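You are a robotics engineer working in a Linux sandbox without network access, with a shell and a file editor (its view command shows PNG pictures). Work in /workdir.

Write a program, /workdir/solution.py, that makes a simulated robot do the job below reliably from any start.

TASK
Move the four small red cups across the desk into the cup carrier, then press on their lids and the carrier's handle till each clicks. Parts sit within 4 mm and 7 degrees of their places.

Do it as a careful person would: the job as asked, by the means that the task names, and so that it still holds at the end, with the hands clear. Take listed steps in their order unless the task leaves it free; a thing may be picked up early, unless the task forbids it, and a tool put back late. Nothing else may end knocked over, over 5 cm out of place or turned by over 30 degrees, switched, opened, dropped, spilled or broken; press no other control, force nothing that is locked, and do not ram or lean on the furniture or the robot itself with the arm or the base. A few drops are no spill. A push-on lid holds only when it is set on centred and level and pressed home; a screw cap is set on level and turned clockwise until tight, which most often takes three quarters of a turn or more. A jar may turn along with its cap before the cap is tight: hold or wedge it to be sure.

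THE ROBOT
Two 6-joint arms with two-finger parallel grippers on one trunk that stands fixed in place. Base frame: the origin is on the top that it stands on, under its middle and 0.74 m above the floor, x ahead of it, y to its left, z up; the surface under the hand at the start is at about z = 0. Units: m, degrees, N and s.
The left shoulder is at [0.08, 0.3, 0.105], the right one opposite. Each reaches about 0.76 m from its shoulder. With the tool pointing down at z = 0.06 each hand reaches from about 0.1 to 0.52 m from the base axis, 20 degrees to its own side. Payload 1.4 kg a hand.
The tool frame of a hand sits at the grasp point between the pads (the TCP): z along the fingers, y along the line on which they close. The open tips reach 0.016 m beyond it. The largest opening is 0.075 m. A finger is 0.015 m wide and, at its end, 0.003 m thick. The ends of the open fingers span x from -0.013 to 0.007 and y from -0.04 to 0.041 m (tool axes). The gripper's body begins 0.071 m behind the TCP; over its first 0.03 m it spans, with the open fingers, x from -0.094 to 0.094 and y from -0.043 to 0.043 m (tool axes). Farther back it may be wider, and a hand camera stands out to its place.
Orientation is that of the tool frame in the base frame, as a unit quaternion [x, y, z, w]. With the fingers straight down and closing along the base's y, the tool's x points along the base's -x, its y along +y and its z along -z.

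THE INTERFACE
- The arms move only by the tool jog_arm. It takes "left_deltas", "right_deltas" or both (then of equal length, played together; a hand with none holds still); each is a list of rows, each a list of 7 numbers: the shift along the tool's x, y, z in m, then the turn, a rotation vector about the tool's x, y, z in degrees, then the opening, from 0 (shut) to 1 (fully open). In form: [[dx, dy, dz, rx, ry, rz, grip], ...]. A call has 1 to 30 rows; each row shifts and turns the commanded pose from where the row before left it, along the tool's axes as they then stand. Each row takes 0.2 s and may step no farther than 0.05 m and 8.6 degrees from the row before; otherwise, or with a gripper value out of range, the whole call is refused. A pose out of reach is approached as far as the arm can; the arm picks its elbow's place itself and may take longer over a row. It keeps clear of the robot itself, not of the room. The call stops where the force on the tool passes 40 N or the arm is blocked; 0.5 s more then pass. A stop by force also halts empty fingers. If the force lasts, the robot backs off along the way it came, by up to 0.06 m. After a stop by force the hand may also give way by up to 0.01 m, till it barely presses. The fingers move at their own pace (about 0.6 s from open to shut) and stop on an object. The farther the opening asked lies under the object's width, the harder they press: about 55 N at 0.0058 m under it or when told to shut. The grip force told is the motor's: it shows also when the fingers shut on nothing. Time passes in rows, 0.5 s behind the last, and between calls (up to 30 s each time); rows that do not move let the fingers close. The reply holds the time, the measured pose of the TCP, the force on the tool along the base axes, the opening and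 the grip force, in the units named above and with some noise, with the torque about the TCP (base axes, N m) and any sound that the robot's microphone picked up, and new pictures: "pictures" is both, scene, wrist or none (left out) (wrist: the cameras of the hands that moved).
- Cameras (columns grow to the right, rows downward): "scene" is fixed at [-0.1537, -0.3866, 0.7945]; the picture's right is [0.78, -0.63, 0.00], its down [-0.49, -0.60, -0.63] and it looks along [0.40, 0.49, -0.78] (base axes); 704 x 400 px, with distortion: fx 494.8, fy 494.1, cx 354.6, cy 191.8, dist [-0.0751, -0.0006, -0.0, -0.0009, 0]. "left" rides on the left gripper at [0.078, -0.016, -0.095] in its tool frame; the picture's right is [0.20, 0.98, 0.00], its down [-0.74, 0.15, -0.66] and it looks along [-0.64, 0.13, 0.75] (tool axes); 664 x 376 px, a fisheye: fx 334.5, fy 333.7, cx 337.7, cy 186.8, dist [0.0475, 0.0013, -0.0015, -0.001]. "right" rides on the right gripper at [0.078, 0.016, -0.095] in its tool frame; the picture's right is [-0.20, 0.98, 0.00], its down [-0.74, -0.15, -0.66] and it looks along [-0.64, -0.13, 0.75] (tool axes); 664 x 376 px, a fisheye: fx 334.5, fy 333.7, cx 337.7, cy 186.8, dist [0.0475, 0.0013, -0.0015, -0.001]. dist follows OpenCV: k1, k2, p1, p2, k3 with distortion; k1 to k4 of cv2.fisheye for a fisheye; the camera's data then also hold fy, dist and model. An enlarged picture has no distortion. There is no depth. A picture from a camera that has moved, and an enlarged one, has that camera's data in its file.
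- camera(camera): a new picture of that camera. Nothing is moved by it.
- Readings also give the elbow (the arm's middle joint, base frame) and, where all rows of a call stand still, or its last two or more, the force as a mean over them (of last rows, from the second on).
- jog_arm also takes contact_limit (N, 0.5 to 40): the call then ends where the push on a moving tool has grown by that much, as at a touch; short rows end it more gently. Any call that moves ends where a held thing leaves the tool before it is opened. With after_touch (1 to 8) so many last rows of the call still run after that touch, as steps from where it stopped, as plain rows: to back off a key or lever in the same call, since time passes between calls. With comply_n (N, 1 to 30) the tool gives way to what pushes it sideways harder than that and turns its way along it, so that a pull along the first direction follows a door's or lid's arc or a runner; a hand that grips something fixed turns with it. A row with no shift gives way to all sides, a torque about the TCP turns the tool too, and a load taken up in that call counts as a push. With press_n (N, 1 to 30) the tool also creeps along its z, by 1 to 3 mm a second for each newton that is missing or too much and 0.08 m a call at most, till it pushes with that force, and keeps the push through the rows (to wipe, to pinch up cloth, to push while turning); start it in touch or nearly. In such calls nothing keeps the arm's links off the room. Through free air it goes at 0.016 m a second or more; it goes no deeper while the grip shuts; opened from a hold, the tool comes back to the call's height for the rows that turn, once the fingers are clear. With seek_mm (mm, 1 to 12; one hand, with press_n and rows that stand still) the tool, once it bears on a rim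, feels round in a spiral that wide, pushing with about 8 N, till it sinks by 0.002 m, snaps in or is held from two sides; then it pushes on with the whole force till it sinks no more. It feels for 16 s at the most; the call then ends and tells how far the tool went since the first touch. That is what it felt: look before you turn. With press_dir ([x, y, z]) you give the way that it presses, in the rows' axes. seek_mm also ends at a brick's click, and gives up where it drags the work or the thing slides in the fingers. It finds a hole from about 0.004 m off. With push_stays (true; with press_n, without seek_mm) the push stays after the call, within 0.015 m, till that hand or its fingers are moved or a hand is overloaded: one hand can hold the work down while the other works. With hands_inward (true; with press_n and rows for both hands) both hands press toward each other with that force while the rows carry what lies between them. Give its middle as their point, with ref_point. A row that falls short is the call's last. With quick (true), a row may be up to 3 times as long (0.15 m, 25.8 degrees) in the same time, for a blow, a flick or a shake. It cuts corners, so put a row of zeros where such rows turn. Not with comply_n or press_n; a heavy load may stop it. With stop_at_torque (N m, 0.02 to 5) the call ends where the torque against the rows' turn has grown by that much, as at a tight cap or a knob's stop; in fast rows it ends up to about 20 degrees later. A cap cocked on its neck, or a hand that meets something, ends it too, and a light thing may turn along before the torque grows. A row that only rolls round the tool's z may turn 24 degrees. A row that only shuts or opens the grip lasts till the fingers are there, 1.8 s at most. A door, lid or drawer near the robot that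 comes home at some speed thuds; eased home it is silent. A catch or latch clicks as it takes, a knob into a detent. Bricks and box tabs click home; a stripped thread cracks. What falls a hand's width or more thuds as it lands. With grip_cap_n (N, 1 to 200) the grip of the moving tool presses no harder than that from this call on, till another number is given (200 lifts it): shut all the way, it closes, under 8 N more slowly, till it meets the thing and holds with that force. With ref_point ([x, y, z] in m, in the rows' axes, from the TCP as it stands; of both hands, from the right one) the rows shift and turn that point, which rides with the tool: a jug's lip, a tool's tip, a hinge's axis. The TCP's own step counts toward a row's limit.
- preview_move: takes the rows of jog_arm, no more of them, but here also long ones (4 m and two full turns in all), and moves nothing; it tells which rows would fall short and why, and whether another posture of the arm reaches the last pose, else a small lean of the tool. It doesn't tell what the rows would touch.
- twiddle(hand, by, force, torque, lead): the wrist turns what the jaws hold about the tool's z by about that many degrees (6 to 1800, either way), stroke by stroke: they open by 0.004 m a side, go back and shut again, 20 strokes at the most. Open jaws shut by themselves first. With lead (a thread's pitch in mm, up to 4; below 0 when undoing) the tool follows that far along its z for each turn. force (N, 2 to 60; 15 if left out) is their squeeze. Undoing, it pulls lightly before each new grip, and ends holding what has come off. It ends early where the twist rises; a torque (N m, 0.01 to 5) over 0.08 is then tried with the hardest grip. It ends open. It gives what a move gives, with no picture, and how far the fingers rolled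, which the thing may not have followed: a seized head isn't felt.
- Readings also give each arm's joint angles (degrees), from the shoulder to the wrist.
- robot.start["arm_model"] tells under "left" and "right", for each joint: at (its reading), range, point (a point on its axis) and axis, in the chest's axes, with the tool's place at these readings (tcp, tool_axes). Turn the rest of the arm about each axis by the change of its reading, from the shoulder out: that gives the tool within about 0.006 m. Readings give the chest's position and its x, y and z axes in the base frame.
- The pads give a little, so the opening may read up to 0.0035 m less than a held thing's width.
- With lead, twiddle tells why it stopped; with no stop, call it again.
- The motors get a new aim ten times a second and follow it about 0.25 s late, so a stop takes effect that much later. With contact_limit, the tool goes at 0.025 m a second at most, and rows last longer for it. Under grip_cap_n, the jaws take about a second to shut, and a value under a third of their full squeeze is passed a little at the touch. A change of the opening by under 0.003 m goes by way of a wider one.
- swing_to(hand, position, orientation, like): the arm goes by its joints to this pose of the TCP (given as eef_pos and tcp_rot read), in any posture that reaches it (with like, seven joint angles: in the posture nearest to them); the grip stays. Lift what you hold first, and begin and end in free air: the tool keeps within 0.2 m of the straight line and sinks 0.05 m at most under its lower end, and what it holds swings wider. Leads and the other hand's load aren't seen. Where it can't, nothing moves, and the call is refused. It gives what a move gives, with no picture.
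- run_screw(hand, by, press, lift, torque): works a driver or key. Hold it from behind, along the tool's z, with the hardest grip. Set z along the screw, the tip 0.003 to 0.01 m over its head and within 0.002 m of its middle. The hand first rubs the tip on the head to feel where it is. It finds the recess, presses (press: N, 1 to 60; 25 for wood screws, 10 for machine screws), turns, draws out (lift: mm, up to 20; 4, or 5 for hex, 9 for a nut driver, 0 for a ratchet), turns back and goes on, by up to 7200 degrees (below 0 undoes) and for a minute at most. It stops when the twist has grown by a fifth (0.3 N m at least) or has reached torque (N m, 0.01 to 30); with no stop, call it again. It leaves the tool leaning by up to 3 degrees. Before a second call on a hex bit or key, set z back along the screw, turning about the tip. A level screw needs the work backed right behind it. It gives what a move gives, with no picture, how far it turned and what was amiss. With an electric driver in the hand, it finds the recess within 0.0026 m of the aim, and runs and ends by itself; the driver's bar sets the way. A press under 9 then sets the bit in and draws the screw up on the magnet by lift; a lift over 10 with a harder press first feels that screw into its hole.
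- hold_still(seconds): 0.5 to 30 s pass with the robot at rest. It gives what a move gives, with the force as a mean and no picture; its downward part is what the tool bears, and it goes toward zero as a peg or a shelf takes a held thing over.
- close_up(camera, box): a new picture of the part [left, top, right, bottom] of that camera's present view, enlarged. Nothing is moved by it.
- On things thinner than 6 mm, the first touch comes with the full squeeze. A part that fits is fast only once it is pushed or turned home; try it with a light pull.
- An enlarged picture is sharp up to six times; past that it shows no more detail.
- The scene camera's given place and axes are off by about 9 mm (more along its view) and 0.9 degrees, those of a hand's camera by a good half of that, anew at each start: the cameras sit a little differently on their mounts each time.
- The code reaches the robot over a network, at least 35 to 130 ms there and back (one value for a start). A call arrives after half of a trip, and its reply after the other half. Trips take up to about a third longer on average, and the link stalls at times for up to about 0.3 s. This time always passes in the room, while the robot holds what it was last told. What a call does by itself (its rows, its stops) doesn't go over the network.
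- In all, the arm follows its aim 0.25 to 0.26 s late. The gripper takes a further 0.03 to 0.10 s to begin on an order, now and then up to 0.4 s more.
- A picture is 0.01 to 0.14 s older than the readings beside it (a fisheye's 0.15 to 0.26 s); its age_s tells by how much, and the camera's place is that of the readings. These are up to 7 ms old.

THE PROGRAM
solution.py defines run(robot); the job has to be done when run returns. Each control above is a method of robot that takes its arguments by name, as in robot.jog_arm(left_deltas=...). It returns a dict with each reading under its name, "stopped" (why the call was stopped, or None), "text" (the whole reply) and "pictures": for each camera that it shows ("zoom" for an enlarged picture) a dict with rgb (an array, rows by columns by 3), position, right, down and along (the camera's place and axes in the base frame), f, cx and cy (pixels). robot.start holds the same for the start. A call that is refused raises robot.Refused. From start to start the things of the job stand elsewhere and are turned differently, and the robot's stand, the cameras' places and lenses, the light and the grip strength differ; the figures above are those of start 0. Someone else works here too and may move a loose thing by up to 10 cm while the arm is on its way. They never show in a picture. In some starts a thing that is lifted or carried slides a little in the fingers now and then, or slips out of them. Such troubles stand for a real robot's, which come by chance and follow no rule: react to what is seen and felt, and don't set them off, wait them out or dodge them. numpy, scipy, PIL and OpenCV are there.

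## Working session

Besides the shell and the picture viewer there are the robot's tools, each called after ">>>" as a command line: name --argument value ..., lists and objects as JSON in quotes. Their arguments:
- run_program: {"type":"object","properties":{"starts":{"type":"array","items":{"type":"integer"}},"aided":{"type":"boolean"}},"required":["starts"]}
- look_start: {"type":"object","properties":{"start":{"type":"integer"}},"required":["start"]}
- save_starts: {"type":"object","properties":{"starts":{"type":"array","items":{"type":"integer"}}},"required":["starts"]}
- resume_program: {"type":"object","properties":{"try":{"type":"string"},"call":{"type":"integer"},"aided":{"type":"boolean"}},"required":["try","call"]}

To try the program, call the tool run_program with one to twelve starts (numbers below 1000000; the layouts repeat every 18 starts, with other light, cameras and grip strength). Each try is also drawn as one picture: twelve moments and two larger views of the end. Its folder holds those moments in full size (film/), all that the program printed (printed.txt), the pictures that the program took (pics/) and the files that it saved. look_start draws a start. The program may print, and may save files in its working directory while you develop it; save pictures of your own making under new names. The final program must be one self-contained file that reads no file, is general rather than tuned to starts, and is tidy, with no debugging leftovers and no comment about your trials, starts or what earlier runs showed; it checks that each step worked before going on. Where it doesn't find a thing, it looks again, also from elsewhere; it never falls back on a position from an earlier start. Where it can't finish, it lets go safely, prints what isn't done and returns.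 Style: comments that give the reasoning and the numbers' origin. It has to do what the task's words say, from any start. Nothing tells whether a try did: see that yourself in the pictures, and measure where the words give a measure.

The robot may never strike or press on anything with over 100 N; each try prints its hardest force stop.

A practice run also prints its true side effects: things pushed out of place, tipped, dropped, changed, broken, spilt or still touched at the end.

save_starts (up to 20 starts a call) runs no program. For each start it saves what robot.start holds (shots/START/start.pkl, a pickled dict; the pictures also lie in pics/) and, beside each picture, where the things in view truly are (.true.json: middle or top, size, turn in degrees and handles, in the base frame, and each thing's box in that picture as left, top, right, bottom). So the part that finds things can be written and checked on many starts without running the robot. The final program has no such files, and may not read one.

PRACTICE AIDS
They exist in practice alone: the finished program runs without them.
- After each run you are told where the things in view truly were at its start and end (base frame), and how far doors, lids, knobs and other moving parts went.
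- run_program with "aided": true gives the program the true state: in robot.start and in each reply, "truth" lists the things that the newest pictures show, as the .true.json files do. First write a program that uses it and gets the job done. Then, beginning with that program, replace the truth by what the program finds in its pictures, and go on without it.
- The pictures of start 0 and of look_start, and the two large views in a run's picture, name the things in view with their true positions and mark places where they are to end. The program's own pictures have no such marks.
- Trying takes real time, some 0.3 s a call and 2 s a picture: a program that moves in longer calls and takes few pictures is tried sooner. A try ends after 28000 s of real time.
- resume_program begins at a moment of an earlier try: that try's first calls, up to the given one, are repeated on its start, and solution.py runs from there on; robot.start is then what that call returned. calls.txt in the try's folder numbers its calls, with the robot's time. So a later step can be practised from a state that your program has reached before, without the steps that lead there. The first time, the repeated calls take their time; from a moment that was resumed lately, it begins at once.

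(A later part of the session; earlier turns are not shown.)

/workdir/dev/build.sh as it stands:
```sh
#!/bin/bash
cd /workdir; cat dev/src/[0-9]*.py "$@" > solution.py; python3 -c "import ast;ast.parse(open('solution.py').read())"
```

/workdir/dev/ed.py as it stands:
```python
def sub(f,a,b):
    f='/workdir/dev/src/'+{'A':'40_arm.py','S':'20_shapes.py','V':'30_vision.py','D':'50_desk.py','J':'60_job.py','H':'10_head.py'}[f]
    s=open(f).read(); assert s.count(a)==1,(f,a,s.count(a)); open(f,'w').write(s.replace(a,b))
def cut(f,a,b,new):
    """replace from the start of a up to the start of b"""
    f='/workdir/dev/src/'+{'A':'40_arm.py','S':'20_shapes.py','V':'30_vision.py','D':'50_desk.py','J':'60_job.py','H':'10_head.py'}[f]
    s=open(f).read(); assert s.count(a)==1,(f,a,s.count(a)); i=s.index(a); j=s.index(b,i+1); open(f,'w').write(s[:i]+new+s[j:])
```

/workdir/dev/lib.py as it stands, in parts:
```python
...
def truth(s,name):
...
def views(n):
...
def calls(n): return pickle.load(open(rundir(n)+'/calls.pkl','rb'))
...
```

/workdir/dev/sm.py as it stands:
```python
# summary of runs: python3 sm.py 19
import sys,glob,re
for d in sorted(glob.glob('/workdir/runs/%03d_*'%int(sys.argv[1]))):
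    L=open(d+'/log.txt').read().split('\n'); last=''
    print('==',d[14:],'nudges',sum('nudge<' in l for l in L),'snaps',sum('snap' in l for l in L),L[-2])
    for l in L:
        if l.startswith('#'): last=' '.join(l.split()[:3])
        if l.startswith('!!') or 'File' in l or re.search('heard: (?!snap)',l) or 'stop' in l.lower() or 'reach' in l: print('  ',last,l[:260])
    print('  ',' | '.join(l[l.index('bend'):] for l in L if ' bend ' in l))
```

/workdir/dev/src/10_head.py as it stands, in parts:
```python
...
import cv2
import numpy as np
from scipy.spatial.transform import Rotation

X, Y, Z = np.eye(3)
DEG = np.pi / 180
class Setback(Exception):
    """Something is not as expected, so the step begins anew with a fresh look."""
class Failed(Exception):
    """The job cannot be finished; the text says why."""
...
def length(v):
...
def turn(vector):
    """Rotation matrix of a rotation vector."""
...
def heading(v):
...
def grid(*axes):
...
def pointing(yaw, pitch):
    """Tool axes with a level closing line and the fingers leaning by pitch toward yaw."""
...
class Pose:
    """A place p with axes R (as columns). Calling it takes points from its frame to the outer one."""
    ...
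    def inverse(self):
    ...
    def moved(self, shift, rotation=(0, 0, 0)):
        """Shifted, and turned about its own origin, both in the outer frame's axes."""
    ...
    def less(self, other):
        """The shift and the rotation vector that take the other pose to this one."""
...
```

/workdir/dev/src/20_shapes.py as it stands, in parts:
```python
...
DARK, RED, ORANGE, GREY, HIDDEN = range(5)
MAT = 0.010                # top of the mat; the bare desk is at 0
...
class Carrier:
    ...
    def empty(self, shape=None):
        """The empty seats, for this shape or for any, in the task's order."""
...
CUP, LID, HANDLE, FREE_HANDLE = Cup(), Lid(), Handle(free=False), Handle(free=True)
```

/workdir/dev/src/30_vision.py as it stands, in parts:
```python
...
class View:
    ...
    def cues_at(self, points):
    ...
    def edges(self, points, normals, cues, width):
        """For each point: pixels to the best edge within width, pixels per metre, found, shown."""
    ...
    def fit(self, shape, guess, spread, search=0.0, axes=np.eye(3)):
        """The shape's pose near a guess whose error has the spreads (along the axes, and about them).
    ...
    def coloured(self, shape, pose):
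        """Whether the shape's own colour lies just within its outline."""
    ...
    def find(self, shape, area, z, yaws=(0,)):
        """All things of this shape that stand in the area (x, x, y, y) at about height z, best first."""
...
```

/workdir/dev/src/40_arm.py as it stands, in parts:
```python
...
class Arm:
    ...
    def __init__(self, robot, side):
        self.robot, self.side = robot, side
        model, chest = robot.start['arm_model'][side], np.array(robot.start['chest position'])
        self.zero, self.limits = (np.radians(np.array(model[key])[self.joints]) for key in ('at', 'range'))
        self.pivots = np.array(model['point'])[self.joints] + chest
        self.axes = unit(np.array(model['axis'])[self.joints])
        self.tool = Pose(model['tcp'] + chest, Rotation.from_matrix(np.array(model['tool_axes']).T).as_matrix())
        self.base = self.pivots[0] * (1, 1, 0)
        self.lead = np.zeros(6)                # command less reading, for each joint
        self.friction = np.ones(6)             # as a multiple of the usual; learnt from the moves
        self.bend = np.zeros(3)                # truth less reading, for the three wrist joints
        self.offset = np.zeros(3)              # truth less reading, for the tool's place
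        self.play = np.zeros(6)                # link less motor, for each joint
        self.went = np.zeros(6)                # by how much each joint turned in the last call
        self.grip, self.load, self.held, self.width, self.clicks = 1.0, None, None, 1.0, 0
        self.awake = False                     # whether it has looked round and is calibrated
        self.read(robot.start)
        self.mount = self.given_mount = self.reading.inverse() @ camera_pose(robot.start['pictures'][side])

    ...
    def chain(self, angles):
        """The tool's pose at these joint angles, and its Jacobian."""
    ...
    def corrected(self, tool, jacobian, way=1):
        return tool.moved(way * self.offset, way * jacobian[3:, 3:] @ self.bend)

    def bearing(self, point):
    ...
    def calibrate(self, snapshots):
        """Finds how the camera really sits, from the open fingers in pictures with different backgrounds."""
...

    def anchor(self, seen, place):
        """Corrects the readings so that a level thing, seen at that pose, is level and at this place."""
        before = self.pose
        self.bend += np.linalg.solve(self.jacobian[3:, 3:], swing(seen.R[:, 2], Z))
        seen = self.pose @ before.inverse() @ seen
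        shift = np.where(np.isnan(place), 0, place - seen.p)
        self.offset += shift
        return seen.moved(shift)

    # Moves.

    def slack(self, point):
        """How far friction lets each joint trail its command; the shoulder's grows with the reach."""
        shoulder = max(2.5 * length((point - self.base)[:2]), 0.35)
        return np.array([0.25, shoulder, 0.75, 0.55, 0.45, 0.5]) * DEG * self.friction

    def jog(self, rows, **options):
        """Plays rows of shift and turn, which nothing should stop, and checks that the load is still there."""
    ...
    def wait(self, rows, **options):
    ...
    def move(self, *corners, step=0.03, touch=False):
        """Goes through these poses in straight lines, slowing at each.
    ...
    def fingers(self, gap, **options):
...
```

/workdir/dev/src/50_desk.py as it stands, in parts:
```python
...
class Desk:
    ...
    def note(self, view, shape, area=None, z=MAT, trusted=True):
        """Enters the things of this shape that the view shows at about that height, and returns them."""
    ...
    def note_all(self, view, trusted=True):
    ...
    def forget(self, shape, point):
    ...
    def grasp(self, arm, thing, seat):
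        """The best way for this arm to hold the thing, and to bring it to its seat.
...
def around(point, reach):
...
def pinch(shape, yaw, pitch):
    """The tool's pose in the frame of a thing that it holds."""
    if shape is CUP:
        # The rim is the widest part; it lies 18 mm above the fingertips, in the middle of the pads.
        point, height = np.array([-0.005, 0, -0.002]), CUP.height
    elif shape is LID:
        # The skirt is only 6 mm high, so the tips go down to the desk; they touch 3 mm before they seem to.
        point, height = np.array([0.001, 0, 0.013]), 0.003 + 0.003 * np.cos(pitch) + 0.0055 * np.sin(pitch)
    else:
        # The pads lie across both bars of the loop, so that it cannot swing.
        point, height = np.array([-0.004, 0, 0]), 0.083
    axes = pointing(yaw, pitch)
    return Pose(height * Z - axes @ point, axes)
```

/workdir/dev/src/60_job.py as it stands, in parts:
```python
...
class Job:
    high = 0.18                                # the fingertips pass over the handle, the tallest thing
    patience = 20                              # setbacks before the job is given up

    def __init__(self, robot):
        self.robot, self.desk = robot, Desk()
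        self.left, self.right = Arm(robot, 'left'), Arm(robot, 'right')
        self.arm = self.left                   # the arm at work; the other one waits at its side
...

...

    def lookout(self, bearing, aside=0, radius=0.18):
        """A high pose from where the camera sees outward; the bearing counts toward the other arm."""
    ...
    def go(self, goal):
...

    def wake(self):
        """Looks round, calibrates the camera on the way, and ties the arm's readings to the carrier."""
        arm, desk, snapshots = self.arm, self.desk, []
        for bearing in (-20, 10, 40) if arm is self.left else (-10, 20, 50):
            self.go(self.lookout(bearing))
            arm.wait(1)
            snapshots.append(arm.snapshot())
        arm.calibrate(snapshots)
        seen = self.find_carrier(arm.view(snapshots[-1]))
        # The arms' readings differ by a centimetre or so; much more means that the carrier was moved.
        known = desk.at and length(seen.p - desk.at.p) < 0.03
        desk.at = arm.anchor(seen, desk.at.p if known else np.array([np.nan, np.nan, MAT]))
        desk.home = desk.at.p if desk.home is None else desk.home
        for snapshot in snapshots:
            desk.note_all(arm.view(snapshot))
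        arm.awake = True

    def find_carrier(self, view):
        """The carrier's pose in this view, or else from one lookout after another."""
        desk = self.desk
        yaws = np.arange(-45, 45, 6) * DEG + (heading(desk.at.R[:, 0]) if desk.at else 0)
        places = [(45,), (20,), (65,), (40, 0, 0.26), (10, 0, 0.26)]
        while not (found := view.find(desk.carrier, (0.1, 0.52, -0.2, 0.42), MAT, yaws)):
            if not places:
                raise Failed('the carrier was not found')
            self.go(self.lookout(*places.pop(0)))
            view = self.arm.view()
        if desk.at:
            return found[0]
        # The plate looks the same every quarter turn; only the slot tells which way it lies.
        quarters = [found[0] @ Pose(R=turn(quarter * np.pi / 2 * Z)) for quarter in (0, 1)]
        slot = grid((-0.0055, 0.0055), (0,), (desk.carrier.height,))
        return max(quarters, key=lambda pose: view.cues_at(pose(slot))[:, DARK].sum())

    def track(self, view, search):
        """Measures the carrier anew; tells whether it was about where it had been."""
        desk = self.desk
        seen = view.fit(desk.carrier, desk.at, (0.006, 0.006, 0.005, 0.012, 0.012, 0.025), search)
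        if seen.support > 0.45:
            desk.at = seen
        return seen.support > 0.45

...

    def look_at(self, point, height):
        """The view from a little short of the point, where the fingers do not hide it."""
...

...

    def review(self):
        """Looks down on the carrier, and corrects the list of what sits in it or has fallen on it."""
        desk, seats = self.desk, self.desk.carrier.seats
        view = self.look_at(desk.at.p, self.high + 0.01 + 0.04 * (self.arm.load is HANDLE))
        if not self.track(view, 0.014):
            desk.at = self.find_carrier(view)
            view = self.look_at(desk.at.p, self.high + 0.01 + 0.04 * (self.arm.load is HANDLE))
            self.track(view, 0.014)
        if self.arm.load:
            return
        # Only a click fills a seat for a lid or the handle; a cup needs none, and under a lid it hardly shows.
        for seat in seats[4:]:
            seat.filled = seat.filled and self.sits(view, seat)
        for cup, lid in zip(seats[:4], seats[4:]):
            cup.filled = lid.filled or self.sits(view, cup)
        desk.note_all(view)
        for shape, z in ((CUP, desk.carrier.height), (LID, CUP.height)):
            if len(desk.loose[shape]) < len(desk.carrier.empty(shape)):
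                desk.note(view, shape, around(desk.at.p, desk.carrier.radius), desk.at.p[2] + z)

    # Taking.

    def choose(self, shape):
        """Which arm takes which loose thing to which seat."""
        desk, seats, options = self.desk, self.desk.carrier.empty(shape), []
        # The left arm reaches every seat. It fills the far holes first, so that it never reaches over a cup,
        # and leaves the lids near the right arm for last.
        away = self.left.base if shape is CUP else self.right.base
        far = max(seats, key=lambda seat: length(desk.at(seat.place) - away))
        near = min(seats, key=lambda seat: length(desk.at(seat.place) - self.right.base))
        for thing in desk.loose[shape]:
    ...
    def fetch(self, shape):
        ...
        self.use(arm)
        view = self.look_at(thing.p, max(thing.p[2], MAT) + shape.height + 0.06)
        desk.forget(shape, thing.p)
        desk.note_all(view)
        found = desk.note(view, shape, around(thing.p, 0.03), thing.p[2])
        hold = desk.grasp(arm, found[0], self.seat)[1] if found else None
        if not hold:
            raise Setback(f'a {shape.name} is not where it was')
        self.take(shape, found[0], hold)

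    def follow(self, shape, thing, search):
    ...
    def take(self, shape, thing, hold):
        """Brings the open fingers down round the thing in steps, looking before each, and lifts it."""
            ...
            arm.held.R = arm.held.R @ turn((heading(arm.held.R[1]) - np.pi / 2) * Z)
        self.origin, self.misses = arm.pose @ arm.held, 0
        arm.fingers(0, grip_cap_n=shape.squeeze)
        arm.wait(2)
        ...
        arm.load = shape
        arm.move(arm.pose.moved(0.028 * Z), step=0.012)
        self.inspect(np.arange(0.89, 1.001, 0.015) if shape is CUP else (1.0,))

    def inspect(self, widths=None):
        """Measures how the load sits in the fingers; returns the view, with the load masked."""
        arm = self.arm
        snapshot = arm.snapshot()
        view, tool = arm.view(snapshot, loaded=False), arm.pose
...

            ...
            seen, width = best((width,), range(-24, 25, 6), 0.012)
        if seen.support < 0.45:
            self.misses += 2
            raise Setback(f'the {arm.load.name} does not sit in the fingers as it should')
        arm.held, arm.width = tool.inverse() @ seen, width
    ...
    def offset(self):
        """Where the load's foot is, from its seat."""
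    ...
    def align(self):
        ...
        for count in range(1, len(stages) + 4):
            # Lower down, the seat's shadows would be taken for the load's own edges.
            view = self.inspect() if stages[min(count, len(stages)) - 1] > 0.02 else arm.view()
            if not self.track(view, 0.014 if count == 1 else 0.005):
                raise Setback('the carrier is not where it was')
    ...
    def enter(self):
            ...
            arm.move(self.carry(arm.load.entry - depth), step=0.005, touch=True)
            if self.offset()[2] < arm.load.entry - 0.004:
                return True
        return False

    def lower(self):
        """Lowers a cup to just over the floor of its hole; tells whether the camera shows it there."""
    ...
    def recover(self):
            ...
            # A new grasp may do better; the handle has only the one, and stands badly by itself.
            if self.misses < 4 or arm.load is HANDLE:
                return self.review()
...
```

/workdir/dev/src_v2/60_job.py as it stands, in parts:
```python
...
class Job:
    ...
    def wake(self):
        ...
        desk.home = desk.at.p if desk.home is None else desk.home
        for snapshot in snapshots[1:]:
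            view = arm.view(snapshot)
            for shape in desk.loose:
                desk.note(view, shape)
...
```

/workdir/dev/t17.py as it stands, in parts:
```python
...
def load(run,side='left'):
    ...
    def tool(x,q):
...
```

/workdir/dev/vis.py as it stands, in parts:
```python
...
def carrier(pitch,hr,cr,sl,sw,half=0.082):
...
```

View /workdir/dev/a.png

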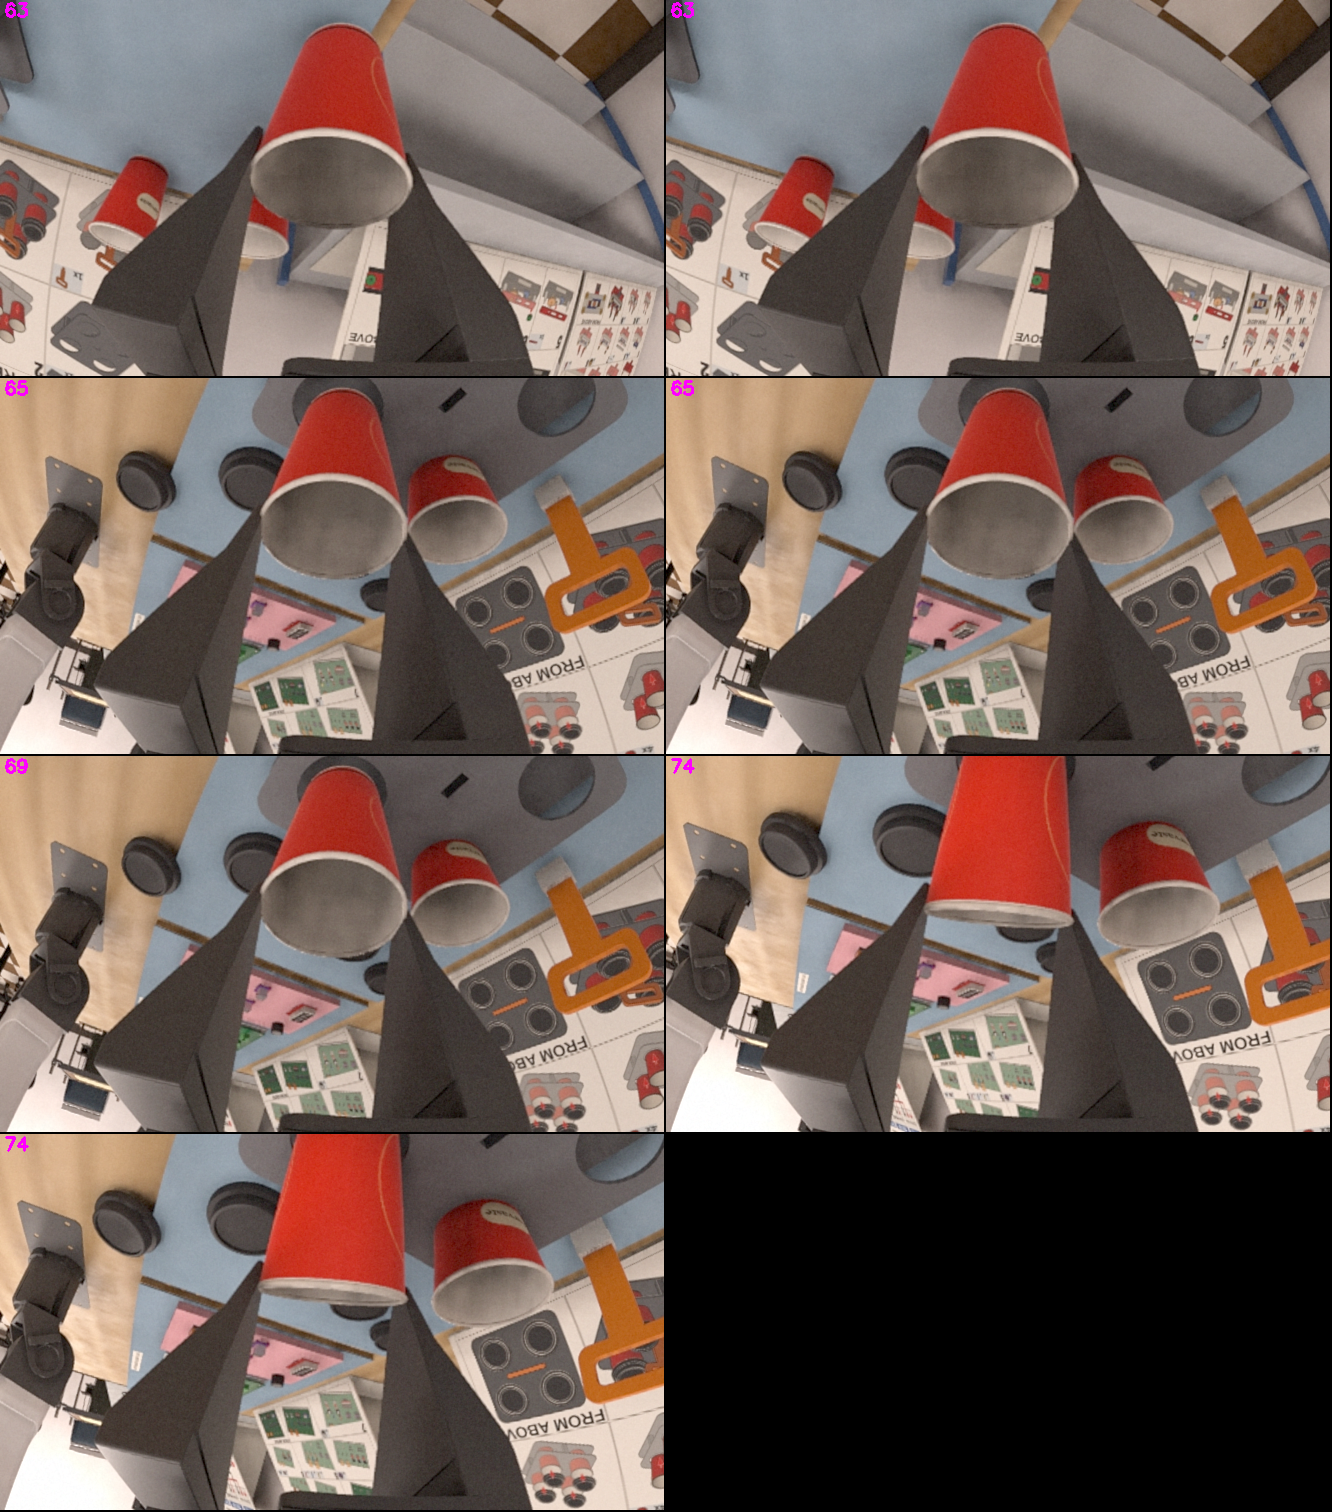

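```bash
cd /workdir/dev; cp -r src src_v3; cat > p1.py <<'E'
from ed import *
sub('H','import numpy as np\n','import numpy as np\nfrom scipy.optimize import least_squares\n')
sub('A','''        self.bend = np.zeros(3)                # truth less reading, for the three wrist joints
        self.offset = np.zeros(3)              # truth less reading, for the tool's place
''','''        self.bend = np.zeros(6)                # truth less reading, for each joint
        self.offset = np.zeros(3)              # truth less reading, for the arm's foot
''')
sub('A','''        return tool.moved(way * self.offset, way * jacobian[3:, 3:] @ self.bend)
''','''        shift, rotation = (jacobian @ self.bend).reshape(2, 3)
        return tool.moved(way * (shift + self.offset), way * rotation)
''')
cut('A','    def anchor(self','    # Moves.','''    def anchor(self, sightings, guess, known):
        """Finds the joints' errors from sightings of one thing that lies level on the mat; returns its pose.

        A sighting is a snapshot and the thing's pose in the camera's frame. The guess may be known to be right.
        """
        def level(x):
            return Pose((*(guess.p[:2] + x[9:11]), MAT), turn((heading(guess.R[:, 0]) + x[11]) * Z))

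        def misfit(x):
            self.bend, self.offset = x[:6], x[6:9]
            misses = [(self.corrected(*snapshot[1:3]) @ self.mount @ pose).less(level(x)) for snapshot, pose in sightings]
            # The wrist's joints are off the most. In the arm's first pose the fingertips are off the least.
            tips = self.corrected(*self.chain(self.zero)).p - self.tool.p
            return np.r_[np.ravel(misses / np.repeat((0.002, 0.5 * DEG), 3)), tips / 0.005,
                         self.bend / np.repeat((0.7 * DEG, 2.5 * DEG), 3), known * x[9:] / (0.002, 0.002, 0.5 * DEG)]

        best = least_squares(misfit, np.zeros(12), x_scale=0.01, loss='soft_l1', f_scale=2).x
        self.bend, self.offset = best[:6], best[6:9]
        return level(best)

''')
cut('J','    def wake(self','    def track(self','''    def wake(self):
        """Looks round, and calibrates the camera by its fingers and the joints by the carrier."""
        arm, desk, snapshots, sightings = self.arm, self.desk, [], []
        for bearing in (-20, 10, 40) if arm is self.left else (-10, 20, 50):
            self.go(self.lookout(bearing))
            arm.wait(1)
            snapshots.append(arm.snapshot())
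        arm.calibrate(snapshots)
        seen = self.find_carrier()
        # The arms' readings differ by a centimetre or two; much more means that the carrier was moved.
        known = desk.at is not None and length((seen.p - desk.at.p)[:2]) < 0.04
        place = desk.at if known else seen
        # Sightings from far and near, and with the hand turned, tell the joints' errors apart.
        for snapshot in [arm.snapshot(), *snapshots[::-1], -35, 35]:
            if snapshot in (-35, 35):
                self.go(self.vantage(place.p, desk.carrier.height, self.high, snapshot))
                snapshot = arm.snapshot()
            view = arm.view(snapshot)
            found = view.fit(desk.carrier, place if sightings else seen, (0.01, 0.01, 0.01, 0.03, 0.03, 0.04), 0.02)
            if found.support > desk.carrier.support and found.seen > 0.3:
                sightings.append((snapshot, view.pose.inverse() @ found))
                place = arm.anchor(sightings, desk.at if known else seen, known)
        if not sightings:
            raise Setback('the carrier is not where it was')
        desk.at = place
        desk.home = desk.at.p if desk.home is None else desk.home
        for snapshot in snapshots:
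            desk.note_all(arm.view(snapshot))
        arm.awake = True

    def find_carrier(self):
        """The carrier's pose as seen from here, or else from one lookout after another."""
        desk = self.desk
        yaws = np.arange(-45, 45, 6) * DEG + (heading(desk.at.R[:, 0]) if desk.at else 0)
        for place in (None, (20,), (45,), (65,), (40, 0, 0.26), (10, 0, 0.26)):
            if place:
                self.go(self.lookout(*place))
            view = self.arm.view()
            # A wrist that is off by 4 degrees makes it seem 0.018 m higher or lower.
            for rise in (0, -0.018, 0.018):
                for pose in view.find(desk.carrier, (0.1, 0.52, -0.2, 0.42), MAT + rise, yaws):
                    # The plate looks the same every quarter turn; only the slot tells which way it lies.
                    slot = grid((-0.0055, 0.0055), (0,), (desk.carrier.height,))
                    quarters = [pose, pose @ Pose(R=turn(np.pi / 2 * Z))][:1 if desk.at else 2]
                    return max(quarters, key=lambda quarter: view.cues_at(quarter(slot))[:, DARK].sum())
        raise Failed('the carrier was not found')

''')
cut('J','    def look_at(self','    def review(self','''    def vantage(self, point, tall, height, aside=0):
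        """A pose at this height from where a thing shows beyond the camera's edge but short of the fingers."""
        yaw = self.arm.bearing(point) + aside * DEG
        # That is 35 degrees from the vertical, as seen from 0.095 m behind the fingers and 0.08 m above them.
        back = 0.7 * (height + 0.08 - point[2] - tall) - 0.095
        back = min(back, max(length((point - self.arm.base)[:2]) - 0.17, 0))
        return Pose(point * (1, 1, 0) - back * turn(yaw * Z) @ X + height * Z, pointing(yaw, 10 * DEG))

    def look_at(self, point, tall, height):
        self.go(self.vantage(point, tall, height))
        return self.arm.view()

    def sits(self, view, seat):
        """Whether the view shows the seat's part at its place, to within the task's 4 mm and 7 degrees."""
        place = self.desk.at @ Pose(seat.place)
        seen = view.fit(seat.shape, place, [0.003] * 3 + [0.06] * 3, 0.004)
        # A bare rim has nearly a lid's outline, but not its colour.
        return (seen.support > 0.45 and length(seen.p - place.p) < 0.004 and length(seen.less(place)[3:]) < 7 * DEG
                and (seat.shape is not LID or view.coloured(LID, seen)))

''')
cut('J','    def review(self','    # Taking.','''    def review(self):
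        """Looks down on the carrier, and corrects the list of what sits in it or has fallen on it."""
        desk, seats = self.desk, self.desk.carrier.seats
        height = self.high + 0.03 + 0.02 * (self.arm.load is HANDLE)
        view = self.look_at(desk.at.p, 0.06, height)
        if not self.track(view, 0.014):
            desk.at = self.find_carrier()
            view = self.look_at(desk.at.p, 0.06, height)
            self.track(view, 0.014)
        if self.arm.load:
            return
        # A part that had been seated counts as gone only if it fails to show from other sides too.
        shown = {seat for seat in seats if self.sits(view, seat)}
        for aside in (-35, 35):
            # Under a lid a cup hardly shows.
            shown |= {cup for cup, lid in zip(seats[:4], seats[4:]) if lid in shown}
            if doubtful := [seat for seat in seats if seat.filled and seat not in shown]:
                self.go(self.vantage(desk.at.p, 0.06, height, aside))
                view = self.arm.view()
                self.track(view, 0.014)
                shown |= {seat for seat in doubtful if self.sits(view, seat)}
        # Only a click fills a seat for a lid or the handle; a cup needs none.
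        for seat in seats:
            seat.filled = seat in shown and (seat.filled or seat.shape is CUP)
        desk.note_all(view)
        for shape, z in ((CUP, desk.carrier.height), (LID, CUP.height)):
            if len(desk.loose[shape]) < len(desk.carrier.empty(shape)):
                desk.note(view, shape, around(desk.at.p, desk.carrier.radius), desk.at.p[2] + z)

''')
sub('J','''        view = self.look_at(thing.p, max(thing.p[2], MAT) + shape.height + 0.06)
        desk.forget(shape, thing.p)
        desk.note_all(view)
        found = desk.note(view, shape, around(thing.p, 0.03), thing.p[2])
        hold = desk.grasp(arm, found[0], self.seat)[1] if found else None
        if not hold:
            raise Setback(f'a {shape.name} is not where it was')
        self.take(shape, found[0], hold)
''','''        view = self.look_at(thing.p, shape.height / 2, max(thing.p[2], MAT) + shape.height + 0.06)
        desk.forget(shape, thing.p)
        found = desk.note(view, shape, around(thing.p, 0.03), thing.p[2])
        desk.note_all(view)
        hold = desk.grasp(arm, found[0], self.seat)[1] if found else None
        if not hold:
            raise Setback(f'a {shape.name} is not where it was')
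        self.take(shape, found[0], hold)
''')
sub('J','''        arm.move(arm.pose.moved(0.028 * Z), step=0.012)
        self.inspect(np.arange(0.89, 1.001, 0.015) if shape is CUP else (1.0,))
''','''        arm.move(arm.pose.moved(0.028 * Z), step=0.012)
        meant = arm.held
        self.inspect(np.arange(0.89, 1.001, 0.015) if shape is CUP else (1.0,))
        if shape is not HANDLE and length(arm.held.less(meant)[:5] / (0.008, 0.008, 0.008, 0.2, 0.2)) > 1:
            self.misses = self.tries
            raise Setback(f'the {shape.name} slid in the fingers')
''')
sub('J','''        if seen.support < 0.45:
            self.misses += 2
''','''        if seen.support < 0.45 or abs(seen.R[:, 2] @ tool.R[:, 1]) > np.sin(8 * DEG) and arm.load is LID:
            self.misses += self.tries // 2 if self.offset()[2] > 0 and length(self.offset()[:2]) < 0.02 else self.tries
''')
sub('J','''    patience = 20                              # setbacks before the job is given up
''','''    patience = 20                              # setbacks before the job is given up
    tries = 4                                  # misses at a seat before the part is grasped anew
''')
sub('J','if self.misses < 4 or','if self.misses < self.tries or')
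sub('J','''            # Lower down, the seat's shadows would be taken for the load's own edges.
            view = self.inspect() if stages[min(count, len(stages)) - 1] > 0.02 else arm.view()
''','''            # Lower down, the shadows in the cup would be taken for a lid's own edges.
            view = self.inspect() if arm.load is not LID or count == 1 else arm.view()
''')
sub('J','''            if self.offset()[2] < arm.load.entry - 0.004:
                return True
''','''            # A foot that is caught on the plate drives the hand aside.
            if length(self.offset()[:2]) > 0.005:
                return False
            if self.offset()[2] < arm.load.entry - 0.004:
                return True
''')
sub('D','''        # The rim is the widest part; it lies 18 mm above the fingertips, in the middle of the pads.
        point, height = np.array([-0.005, 0, -0.002]), CUP.height
''','''        # The rim is the widest part; it lies 26 mm above the fingertips, which leaves it room to slide.
        point, height = np.array([-0.007, 0, -0.01]), CUP.height
''')
E
python3 p1.py; grep -n "bend" debug.py | cut -c1-150
```

```text
70:        for a in (_JOB[0].left, _JOB[0].right): P(a.side, 'bend', a.bend / DEG, 'offset', a.offset * 1e3, 'mount', a.mount.p * 1e3, 'clicks', a.cli
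```

```bash
cd /workdir/dev; cat > p2.py <<'E'
from ed import *
cut('J','        seen = self.find_carrier()\n','        if not sightings:','''        seen = place = self.find_carrier()
        # Sightings from far and near, and with the hand turned, tell the joints' errors apart.
        snapshots.insert(0, arm.snapshot())
        for aside in (-35, 35):
            self.go(self.vantage(seen.p, desk.carrier.height, self.high, aside))
            snapshots.append(arm.snapshot())
        # The arms' readings differ by a centimetre or two; much more means that the carrier was moved.
        known = desk.at is not None and length((seen.p - desk.at.p)[:2]) < 0.04
        for snapshot in snapshots[:1] + snapshots[:0:-1]:
            view = arm.view(snapshot)
            found = view.fit(desk.carrier, place, (0.01, 0.01, 0.01, 0.03, 0.03, 0.04), 0.022)
            if found.support > desk.carrier.support and found.seen > 0.3:
                sightings.append((snapshot, view.pose.inverse() @ found))
                place = arm.anchor(sightings, desk.at if known else seen, known)
''')
sub('J','''        for snapshot in snapshots:
            desk.note_all(arm.view(snapshot))
''','''        for snapshot in snapshots[1:]:
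            desk.note_all(arm.view(snapshot))
''')
sub('J','''        meant = arm.held
''','''        # If it does not sit as it was meant to, it is set down again at once.
        meant, self.misses = arm.held, self.tries
''')
sub('J','''            self.misses = self.tries
            raise Setback(f'the {shape.name} slid in the fingers')
''','''            raise Setback(f'the {shape.name} slid in the fingers')
        self.misses = 0
''')
sub('J','''        self.origin, self.misses = arm.pose @ arm.held, 0
''','''        self.origin = arm.pose @ arm.held
''')
sub('J','''            self.misses += self.tries // 2 if self.offset()[2] > 0 and length(self.offset()[:2]) < 0.02 else self.tries
''','''            self.misses += 2
''')
E
python3 p2.py
cat > ev.py <<'E'
# map error against truth: python3 ev.py 20
from lib import *
import sys,re
for d in sorted(glob.glob('/workdir/runs/%03d_*'%int(sys.argv[1]))):
    s=int(d.split('start')[1]); D=pickle.load(open(d+'/views.pkl','rb')); C=pickle.load(open(d+'/calls.pkl','rb'))[1]
    h=np.array(truth(s%18,'carrier handle')[0]['centre']); car=np.array([round((h[0]-0.14-0.025)/0.05)*0.05+0.025,h[1],0.01])
    T={'Cup':[np.array(t['centre'])*(1,1,0)+(0,0,0.01) for t in truth(s%18,'red cup')],'Lid':[np.array(t['centre'])-(0,0,0.008) for t in truth(s%18,'black lid')],'Carrier':[car]}
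    first=[int(l.split()[0][1:]) for l in open(d+'/log.txt') if 'glance<survey' in l][0]
    E={'Cup':[],'Lid':[],'Carrier':[]}
    for v in D:
        if v['n']<first or v['pic'].get('model')!='fisheye': continue
        for f in v['fits']:
            if f[0] in T and len(f[4])>40 and f[4].mean()>0.72 and f[1][2]<0.035:
                t=min(T[f[0]],key=lambda t:length(t-f[1]))
                if length(t-f[1])<0.035: E[f[0]].append((f[1]-t)*1e3)
    print(s,*[f'{k} {np.mean(e,0)} sd {np.std(e,0)}' for k,e in E.items() if e])
E
python3 ev.py 19; ./build.sh dev/debug.py
```

```text
0 Cup [2.5 0.7 2.4] sd [2.5 6.6 1.1] Lid [  5.7 -11.8   4.7] sd [11.2  8.3  3.2] Carrier [ -4.2 -14.5   6.8] sd [6.4 2.9 3.8]
16 Cup [ 5.  -0.7  1.2] sd [2.  1.7 1.1] Lid [ 3.2  1.7 -0.2] sd [1.5 2.2 1.6] Carrier [ 1.2 -0.6 -0.6] sd [1.5 1.2 0.6]
33 Cup [ 0.9 -0.9 -0.3] sd [1.5 2.  1.2] Lid [6.8 1.4 1.7] sd [2.6 2.4 2.1] Carrier [ 4.3  3.4 -0.1] sd [1.7 1.1 0.7]
8 Cup [ 5.5 -2.2  0.5] sd [5.4 5.1 1.3] Lid [ 2.1  2.1 -1.1] sd [10.7  6.6  3. ] Carrier [7.2 6.7 0.7] sd [3.9 2.4 1.6]
```

>>> run_program --starts '[0,8,12,15]'

```text
start 0: the program ran to its end; ended at 570 s after 344 calls; force stops 0; side effects: none; picture: runs/020_start0/film.png
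truly, at the start (base frame, m): small red cup middle [0.364, 0.329, 0.048], turned -179.0 degrees; small red cup middle [0.433, 0.228, 0.048], turned -141.0 degrees; small red cup middle [0.24, 0.342, 0.048], turned 104.0 degrees; small red cup middle [0.184, 0.234, 0.048], turned -112.0 degrees; small black lid middle [0.421, -0.169, 0.018], turned -93.0 degrees; small black lid middle [0.342, -0.135, 0.018], turned -178.0 degrees; small black lid middle [0.225, -0.103, 0.018], turned -90.0 degrees; small black lid middle [0.14, -0.166, 0.014], turned -106.0 degrees; carrier handle middle [0.415, 0.045, 0.071], turned -90.0 degrees; display module middle [0.38, -0.305, 0.022], turned -90.0 degrees; encoder knob middle [0.38, -0.38, 0.028], turned -90.0 degrees; driver module middle [0.31, -0.281, 0.024], turned -90.0 degrees; driver module middle [0.31, -0.334, 0.024], turned -90.0 degrees; driver module middle [0.31, -0.387, 0.024], turned -90.0 degrees; plug-in relay middle [0.24, -0.3, 0.033], turned -90.0 degrees; plug-in relay middle [0.24, -0.375, 0.033], turned -90.0 degrees
truly, at the end (base frame, m): small red cup middle [0.319, 0.088, 0.051], turned 136.0 degrees; small red cup middle [0.232, 0.087, 0.051], turned 179.0 degrees; small red cup middle [0.232, 0.002, 0.051], turned 28.0 degrees; small red cup middle [0.318, 0.002, 0.051], turned -167.0 degrees; small black lid middle [0.232, 0.002, 0.092], turned -52.0 degrees; small black lid middle [0.318, 0.002, 0.092], turned -171.0 degrees; small black lid middle [0.319, 0.088, 0.092], turned -61.0 degrees; small black lid middle [0.232, 0.087, 0.092], turned -166.0 degrees; carrier handle middle [0.275, 0.045, 0.088], turned -91.0 degrees; plug-in relay middle [0.24, -0.375, 0.033], turned -90.0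 degrees; driver module middle [0.31, -0.387, 0.024], turned -90.0 degrees; plug-in relay middle [0.24, -0.3, 0.033], turned -90.0 degrees; driver module middle [0.31, -0.334, 0.024], turned -90.0 degrees; encoder knob middle [0.38, -0.38, 0.028], turned -90.0 degrees; driver module middle [0.31, -0.281, 0.024], turned -90.0 degrees; display module middle [0.38, -0.305, 0.022], turned -90.0 degrees
Trying again: the cup does not sit in the fingers as it should.
Trying again: the left hand did not get where it was sent.
Trying again: the left hand did not get where it was sent.
Trying again: the left hand did not get where it was sent.
Trying again: the left hand did not get where it was sent.
Done: the four cups are in the carrier, and their lids and the handle have clicked home.

start 8: the program ran to its end; ended at 670 s after 354 calls; force stops 0; side effects: none; picture: runs/020_start8/film.png
truly, at the start (base frame, m): small red cup middle [0.423, 0.297, 0.048], turned 116.0 degrees; small red cup middle [0.369, 0.211, 0.048], turned 76.0 degrees; small red cup middle [0.248, 0.323, 0.048], turned -149.0 degrees; small red cup middle [0.161, 0.207, 0.048], turned -68.0 degrees; small black lid middle [0.34, -0.1, 0.018], turned -90.0 degrees; small black lid middle [0.261, -0.21, 0.018], turned -176.0 degrees; small black lid middle [0.172, -0.156, 0.018], turned -109.0 degrees; small black lid middle [0.439, -0.038, 0.018], turned -91.0 degrees; carrier handle middle [0.415, 0.045, 0.071], turned -90.0 degrees; display module middle [0.38, -0.305, 0.022], turned -90.0 degrees; encoder knob middle [0.38, -0.38, 0.028], turned -90.0 degrees; driver module middle [0.31, -0.281, 0.024], turned -90.0 degrees; driver module middle [0.31, -0.334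, 0.024], turned -90.0 degrees; driver module middle [0.31, -0.387, 0.024], turned -90.0 degrees; plug-in relay middle [0.24, -0.3, 0.033], turned -90.0 degrees; plug-in relay middle [0.24, -0.375, 0.033], turned -90.0 degrees
truly, at the end (base frame, m): small red cup middle [0.232, 0.088, 0.051], turned 66.0 degrees; small red cup middle [0.318, 0.087, 0.051], turned 54.0 degrees; small red cup middle [0.232, 0.002, 0.051], turned 133.0 degrees; small red cup middle [0.318, 0.002, 0.051], turned -104.0 degrees; small black lid middle [0.232, 0.088, 0.092], turned -117.0 degrees; small black lid middle [0.261, -0.21, 0.018], turned -176.0 degrees; small black lid middle [0.318, 0.087, 0.092], turned -72.0 degrees; small black lid middle [0.439, -0.038, 0.018], turned -91.0 degrees; carrier handle middle [0.415, 0.045, 0.071], turned -90.0 degrees; plug-in relay middle [0.24, -0.375, 0.033], turned -90.0 degrees; driver module middle [0.31, -0.387, 0.024], turned -90.0 degrees; plug-in relay middle [0.24, -0.3, 0.033], turned -90.0 degrees; driver module middle [0.31, -0.334, 0.024], turned -90.0 degrees; encoder knob middle [0.38, -0.38, 0.028], turned -90.0 degrees; driver module middle [0.31, -0.281, 0.024], turned -90.0 degrees; display module middle [0.38, -0.305, 0.022], turned -90.0 degrees
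Trying again: a lid is not where it was.
Trying again: a lid is not where it was.
Trying again: a lid is not where it was.
Trying again: a lid is not where it was.
Trying again: a lid is not where it was.
Trying again: a lid is not where it was.
Trying again: a lid is not where it was.
Trying again: a lid is not where it was.
Trying again: a lid is not where it was.
Trying again: a lid is not where it was.
Trying again: a lid is not where it was.
Trying again: a lid is not where it was.
Trying again: a lid is not where it was.
Trying again: a lid is not where it was.
Trying again: a lid is not where it was.
Trying again: a lid is not where it was.
Trying again: a lid is not where it was.
Trying again: a lid is not where it was.
Trying again: a lid is not where it was.
Trying again: a lid is not where it was.
Not done, since a lid is not where it was. Not in place: lid, lid, handle.

start 12: the program ran to its end; ended at 551 s after 319 calls; force stops 0; side effects: none; picture: runs/020_start12/film.png
truly, at the start (base frame, m): small red cup middle [0.484, 0.334, 0.048], turned -88.0 degrees; small red cup middle [0.45, 0.247, 0.048], turned 123.0 degrees; small red cup middle [0.283, 0.334, 0.048], turned 5.0 degrees; small red cup middle [0.354, 0.245, 0.048], turned -8.0 degrees; small black lid middle [0.39, -0.1, 0.018], turned -90.0 degrees; small black lid middle [0.45, -0.186, 0.018], turned 18.0 degrees; small black lid middle [0.3, -0.171, 0.018], turned -81.0 degrees; small black lid middle [0.191, -0.127, 0.014], turned -74.0 degrees; carrier handle middle [0.465, 0.045, 0.071], turned -90.0 degrees; display module middle [0.43, -0.305, 0.022], turned -90.0 degrees; driver module middle [0.36, -0.281, 0.024], turned -90.0 degrees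; driver module middle [0.36, -0.334, 0.024], turned -90.0 degrees; encoder knob middle [0.43, -0.38, 0.028], turned -90.0 degrees; plug-in relay middle [0.29, -0.3, 0.033], turned -90.0 degrees; driver module middle [0.36, -0.387, 0.024], turned -90.0 degrees; plug-in relay middle [0.29, -0.375, 0.033], turned -90.0 degrees
truly, at the end (base frame, m): small red cup middle [0.283, 0.088, 0.051], turned -139.0 degrees; small red cup middle [0.282, 0.002, 0.051], turned 77.0 degrees; small red cup middle [0.368, 0.002, 0.051], turned -48.0 degrees; small red cup middle [0.368, 0.088, 0.051], turned -34.0 degrees; small black lid middle [0.368, 0.002, 0.092], turned -107.0 degrees; small black lid middle [0.282, 0.002, 0.092], turned 72.0 degrees; small black lid middle [0.283, 0.088, 0.092], turned -62.0 degrees; small black lid middle [0.368, 0.088, 0.092], turned 39.0 degrees; carrier handle middle [0.325, 0.045, 0.088], turned -91.0 degrees; plug-in relay middle [0.29, -0.375, 0.033], turned -90.0 degrees; plug-in relay middle [0.29, -0.3, 0.033], turned -90.0 degrees; driver module middle [0.36, -0.387, 0.024], turned -90.0 degrees; driver module middle [0.36, -0.334, 0.024], turned -90.0 degrees; driver module middle [0.36, -0.281, 0.024], turned -90.0 degrees; encoder knob middle [0.43, -0.38, 0.028], turned -90.0 degrees; controller main board middle [0.35, -0.555, 0.027], turned -90.0 degrees
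Trying again: a lid is not where it was.
Trying again: the left hand did not get where it was sent.
Trying again: the left hand did not get where it was sent.
Done: the four cups are in the carrier, and their lids and the handle have clicked home.

start 15: the program ran to its end; ended at 455 s after 293 calls; force stops 0; side effects: none; picture: runs/020_start15/film.png
truly, at the start (base frame, m): small red cup middle [0.414, 0.401, 0.048], turned -124.0 degrees; small red cup middle [0.438, 0.292, 0.048], turned -120.0 degrees; small red cup middle [0.29, 0.397, 0.048], turned 179.0 degrees; small red cup middle [0.274, 0.305, 0.048], turned 172.0 degrees; small black lid middle [0.39, 0.0, 0.018], turned -90.0 degrees; small black lid middle [0.413, -0.104, 0.018], turned 94.0 degrees; small black lid middle [0.192, -0.023, 0.014], turned 99.0 degrees; small black lid middle [0.302, -0.087, 0.018], turned -109.0 degrees; carrier handle middle [0.465, 0.145, 0.071], turned -90.0 degrees; encoder knob middle [0.43, -0.28, 0.028], turned -90.0 degrees; driver module middle [0.36, -0.287, 0.024], turned -90.0 degrees; driver module middle [0.36, -0.234, 0.024], turned -90.0 degrees; display module middle [0.43, -0.205, 0.022], turned -90.0 degrees; plug-in relay middle [0.29, -0.275, 0.033], turned -90.0 degrees; driver module middle [0.36, -0.181, 0.024], turned -90.0 degrees; plug-in relay middle [0.29, -0.2, 0.033], turned -90.0 degrees
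truly, at the end (base frame, m): small red cup middle [0.282, 0.102, 0.051], turned -180.0 degrees; small red cup middle [0.283, 0.188, 0.051], turned -142.0 degrees; small red cup middle [0.368, 0.188, 0.051], turned 131.0 degrees; small red cup middle [0.369, 0.102, 0.051], turned 138.0 degrees; small black lid middle [0.283, 0.188, 0.092], turned -88.0 degrees; small black lid middle [0.283, 0.102, 0.092], turned 117.0 degrees; small black lid middle [0.368, 0.188, 0.092], turned 102.0 degrees; small black lid middle [0.369, 0.102, 0.092], turned -84.0 degrees; carrier handle middle [0.325, 0.145, 0.088], turned -90.0 degrees; plug-in relay middle [0.29, -0.275, 0.033], turned -90.0 degrees; controller main board middle [0.35, -0.455, 0.027], turned -90.0 degrees; controller kit board middle [0.36, -0.455, 0.01], turned -90.0 degrees; driver module middle [0.36, -0.287, 0.024], turned -90.0 degrees; plug-in relay middle [0.29, -0.2, 0.033], turned -90.0 degrees; driver module middle [0.36, -0.234, 0.024], turned -90.0 degrees; encoder knob middle [0.43, -0.28, 0.028], turned -90.0 degrees
Trying again: the lid does not sit in the fingers as it should.
Done: the four cups are in the carrier, and their lids and the handle have clicked home.
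```

```bash
cd /workdir/dev; python3 sm.py 20 | cut -c1-250 | uniq -f4 ; python3 ev.py 20
```

```text
== 020_start0 nudges 31 snaps 5 cpu 116 calls 344
   #122 200.4 l !! the cup does not sit in the fingers as it should inspect<lower
   #220 368.2 l #220 368.2 l nudge<settle n4 [122.8,-183.5,54.2] F [1.4,4.0,-0.3] gap 73.5 0N  left hand out of reach, approached as far as the arm can: row 2 (row 2: the arm would meet the other arm; short by 0.005 m and 1.0 degrees)
   #220 368.2 l !! the left hand did not get where it was sent nudge<settle
   #230 393.8 l #230 393.8 l move<go n27 [118.9,-181.2,156.3] F [0.3,13.0,-6.8] gap 73.5 0N  left hand out of reach, approached as far as the arm can: row 16 (row 16: the arm would meet the other arm; short by 0.001 m and 4.0 degrees)
   #230 393.8 l !! the left hand did not get where it was sent move<go
   #240 416.6 l #240 416.6 l move<go n23 [119.2,-180.6,155.9] F [0.1,11.2,-5.0] gap 73.5 0N  left hand out of reach, approached as far as the arm can: row 14 (row 14: the arm would meet the other arm; short by 0.001 m and 4.0 degrees)
   #240 416.6 l !! the left hand did not get where it was sent move<go
   #263 454.8 l #263 454.8 l move<take n5 [123.4,-188.5,67.1] F [-0.5,12.1,-3.1] gap 61.4 26N  left hand out of reach, approached as far as the arm can: row 4 (row 4: the arm would meet the other arm; short by 0.004 m and 1.0 degrees)
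   #263 454.8 l !! the left hand did not get where it was sent move<take
   bend [0.0,0.3,0.1,3.9,-0.5,-3.2] offset [16.9,-1.0,1.0] mount [70.8,-12.0,-85.1] clicks 4 fric [0.9,1.1,0.7,0.9,1.1,1.0] | bend [-0.3,-0.1,-0.2,-1.2,-0.5,3.3] offset [-5.0,-4.9,3.1] mount [78.4,15.5,-100.0] clicks 1 fric [1.0,1.1,1.0,1.0,1.0,1.0]
== 020_start12 nudges 13 snaps 5 cpu 127 calls 319
   #187 333.3 l !! a lid is not where it was fetch<work
   #204 365.3 l #204 365.3 l move<take n5 [119.1,-170.0,28.5] F [1.2,-0.4,2.2] gap 75.0 0N  left hand out of reach, approached as far as the arm can: row 2 (row 2: the arm would meet the robot's body; short by 0.004 m and 0.0 degrees)
   #204 365.3 l !! the left hand did not get where it was sent move<take
   #216 393.4 l #216 393.4 l move<settle n5 [122.3,-169.6,59.8] F [-0.1,1.4,3.5] gap 75.0 0N  left hand out of reach, approached as far as the arm can: row 2 (row 2: the arm would meet the robot's body; short by 0.014 m and 2.0 degrees)
   #216 393.4 l !! the left hand did not get where it was sent move<settle
   bend [0.0,0.0,0.0,1.5,1.1,0.5] offset [6.2,-2.8,2.2] mount [76.4,-13.3,-87.2] clicks 3 fric [0.8,1.0,0.7,1.0,0.8,1.0] | bend [-0.1,0.1,-0.0,4.8,-0.4,-2.2] offset [21.5,-1.1,-1.6] mount [80.4,7.5,-87.9] clicks 2 fric [1.0,1.0,0.9,0.9,0.9,1.1]
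== 020_start15 nudges 25 snaps 5 cpu 74 calls 293
   #136 220.8 l !! the lid does not sit in the fingers as it should inspect<take
   bend [-0.0,-0.3,-0.2,-1.5,-0.1,0.9] offset [-7.1,0.9,2.6] mount [72.7,-15.4,-92.1] clicks 5 fric [0.9,1.0,0.6,1.2,1.2,1.0] | bend [0.0,0.0,0.0,0.0,0.0,0.0] offset [0.0,0.0,0.0] mount [77.1,15.8,-95.2] clicks 0 fric [1.0,1.0,1.0,1.0,1.0,1.0]
== 020_start8 nudges 11 snaps 2 cpu 142 calls 354
   #178 279.1 l !! a lid is not where it was fetch<work
   bend [-0.0,0.1,-0.1,-2.5,1.1,3.8] offset [-11.1,-0.4,3.7] mount [85.7,-16.8,-91.6] clicks 2 fric [1.3,1.0,0.6,0.7,1.4,1.1] | bend [0.0,0.0,0.0,0.0,0.0,0.0] offset [0.0,0.0,0.0] mount [77.5,16.3,-95.1] clicks 0 fric [1.0,1.0,1.0,1.0,1.0,1.0]
0 Cup [ 3.1  0.2 -1.1] sd [1.9 1.6 1.1] Lid [ 2.5 -2.9  3.5] sd [1.7 1.8 4. ] Carrier [ 1.8 -1.7  0.9] sd [2.2 1.4 2.7]
12 Cup [ 3.2 -0.3  0.8] sd [1.2 0.8 0.6] Lid [ 6.2 -3.6 -1.4] sd [1.5 3.1 2.7] Carrier [ 5.  -3.   1.9] sd [1.8 4.8 4.9]
15 Cup [1.5 0.7 0.7] sd [0.9 0.3 0.8] Lid [ 5.  -3.1  3.5] sd [1.6 1.1 2.1] Carrier [ 3.  -1.2  1.1] sd [0.9 0.8 0.4]
8 Cup [ 2.6 -0.6  0.1] sd [1.3 1.5 0.7] Lid [ 6.5 -5.  -0.8] sd [1.5 2.1 2.8] Carrier [ 4.5 -2.2  0.3] sd [0.6 0.8 0.5]
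```

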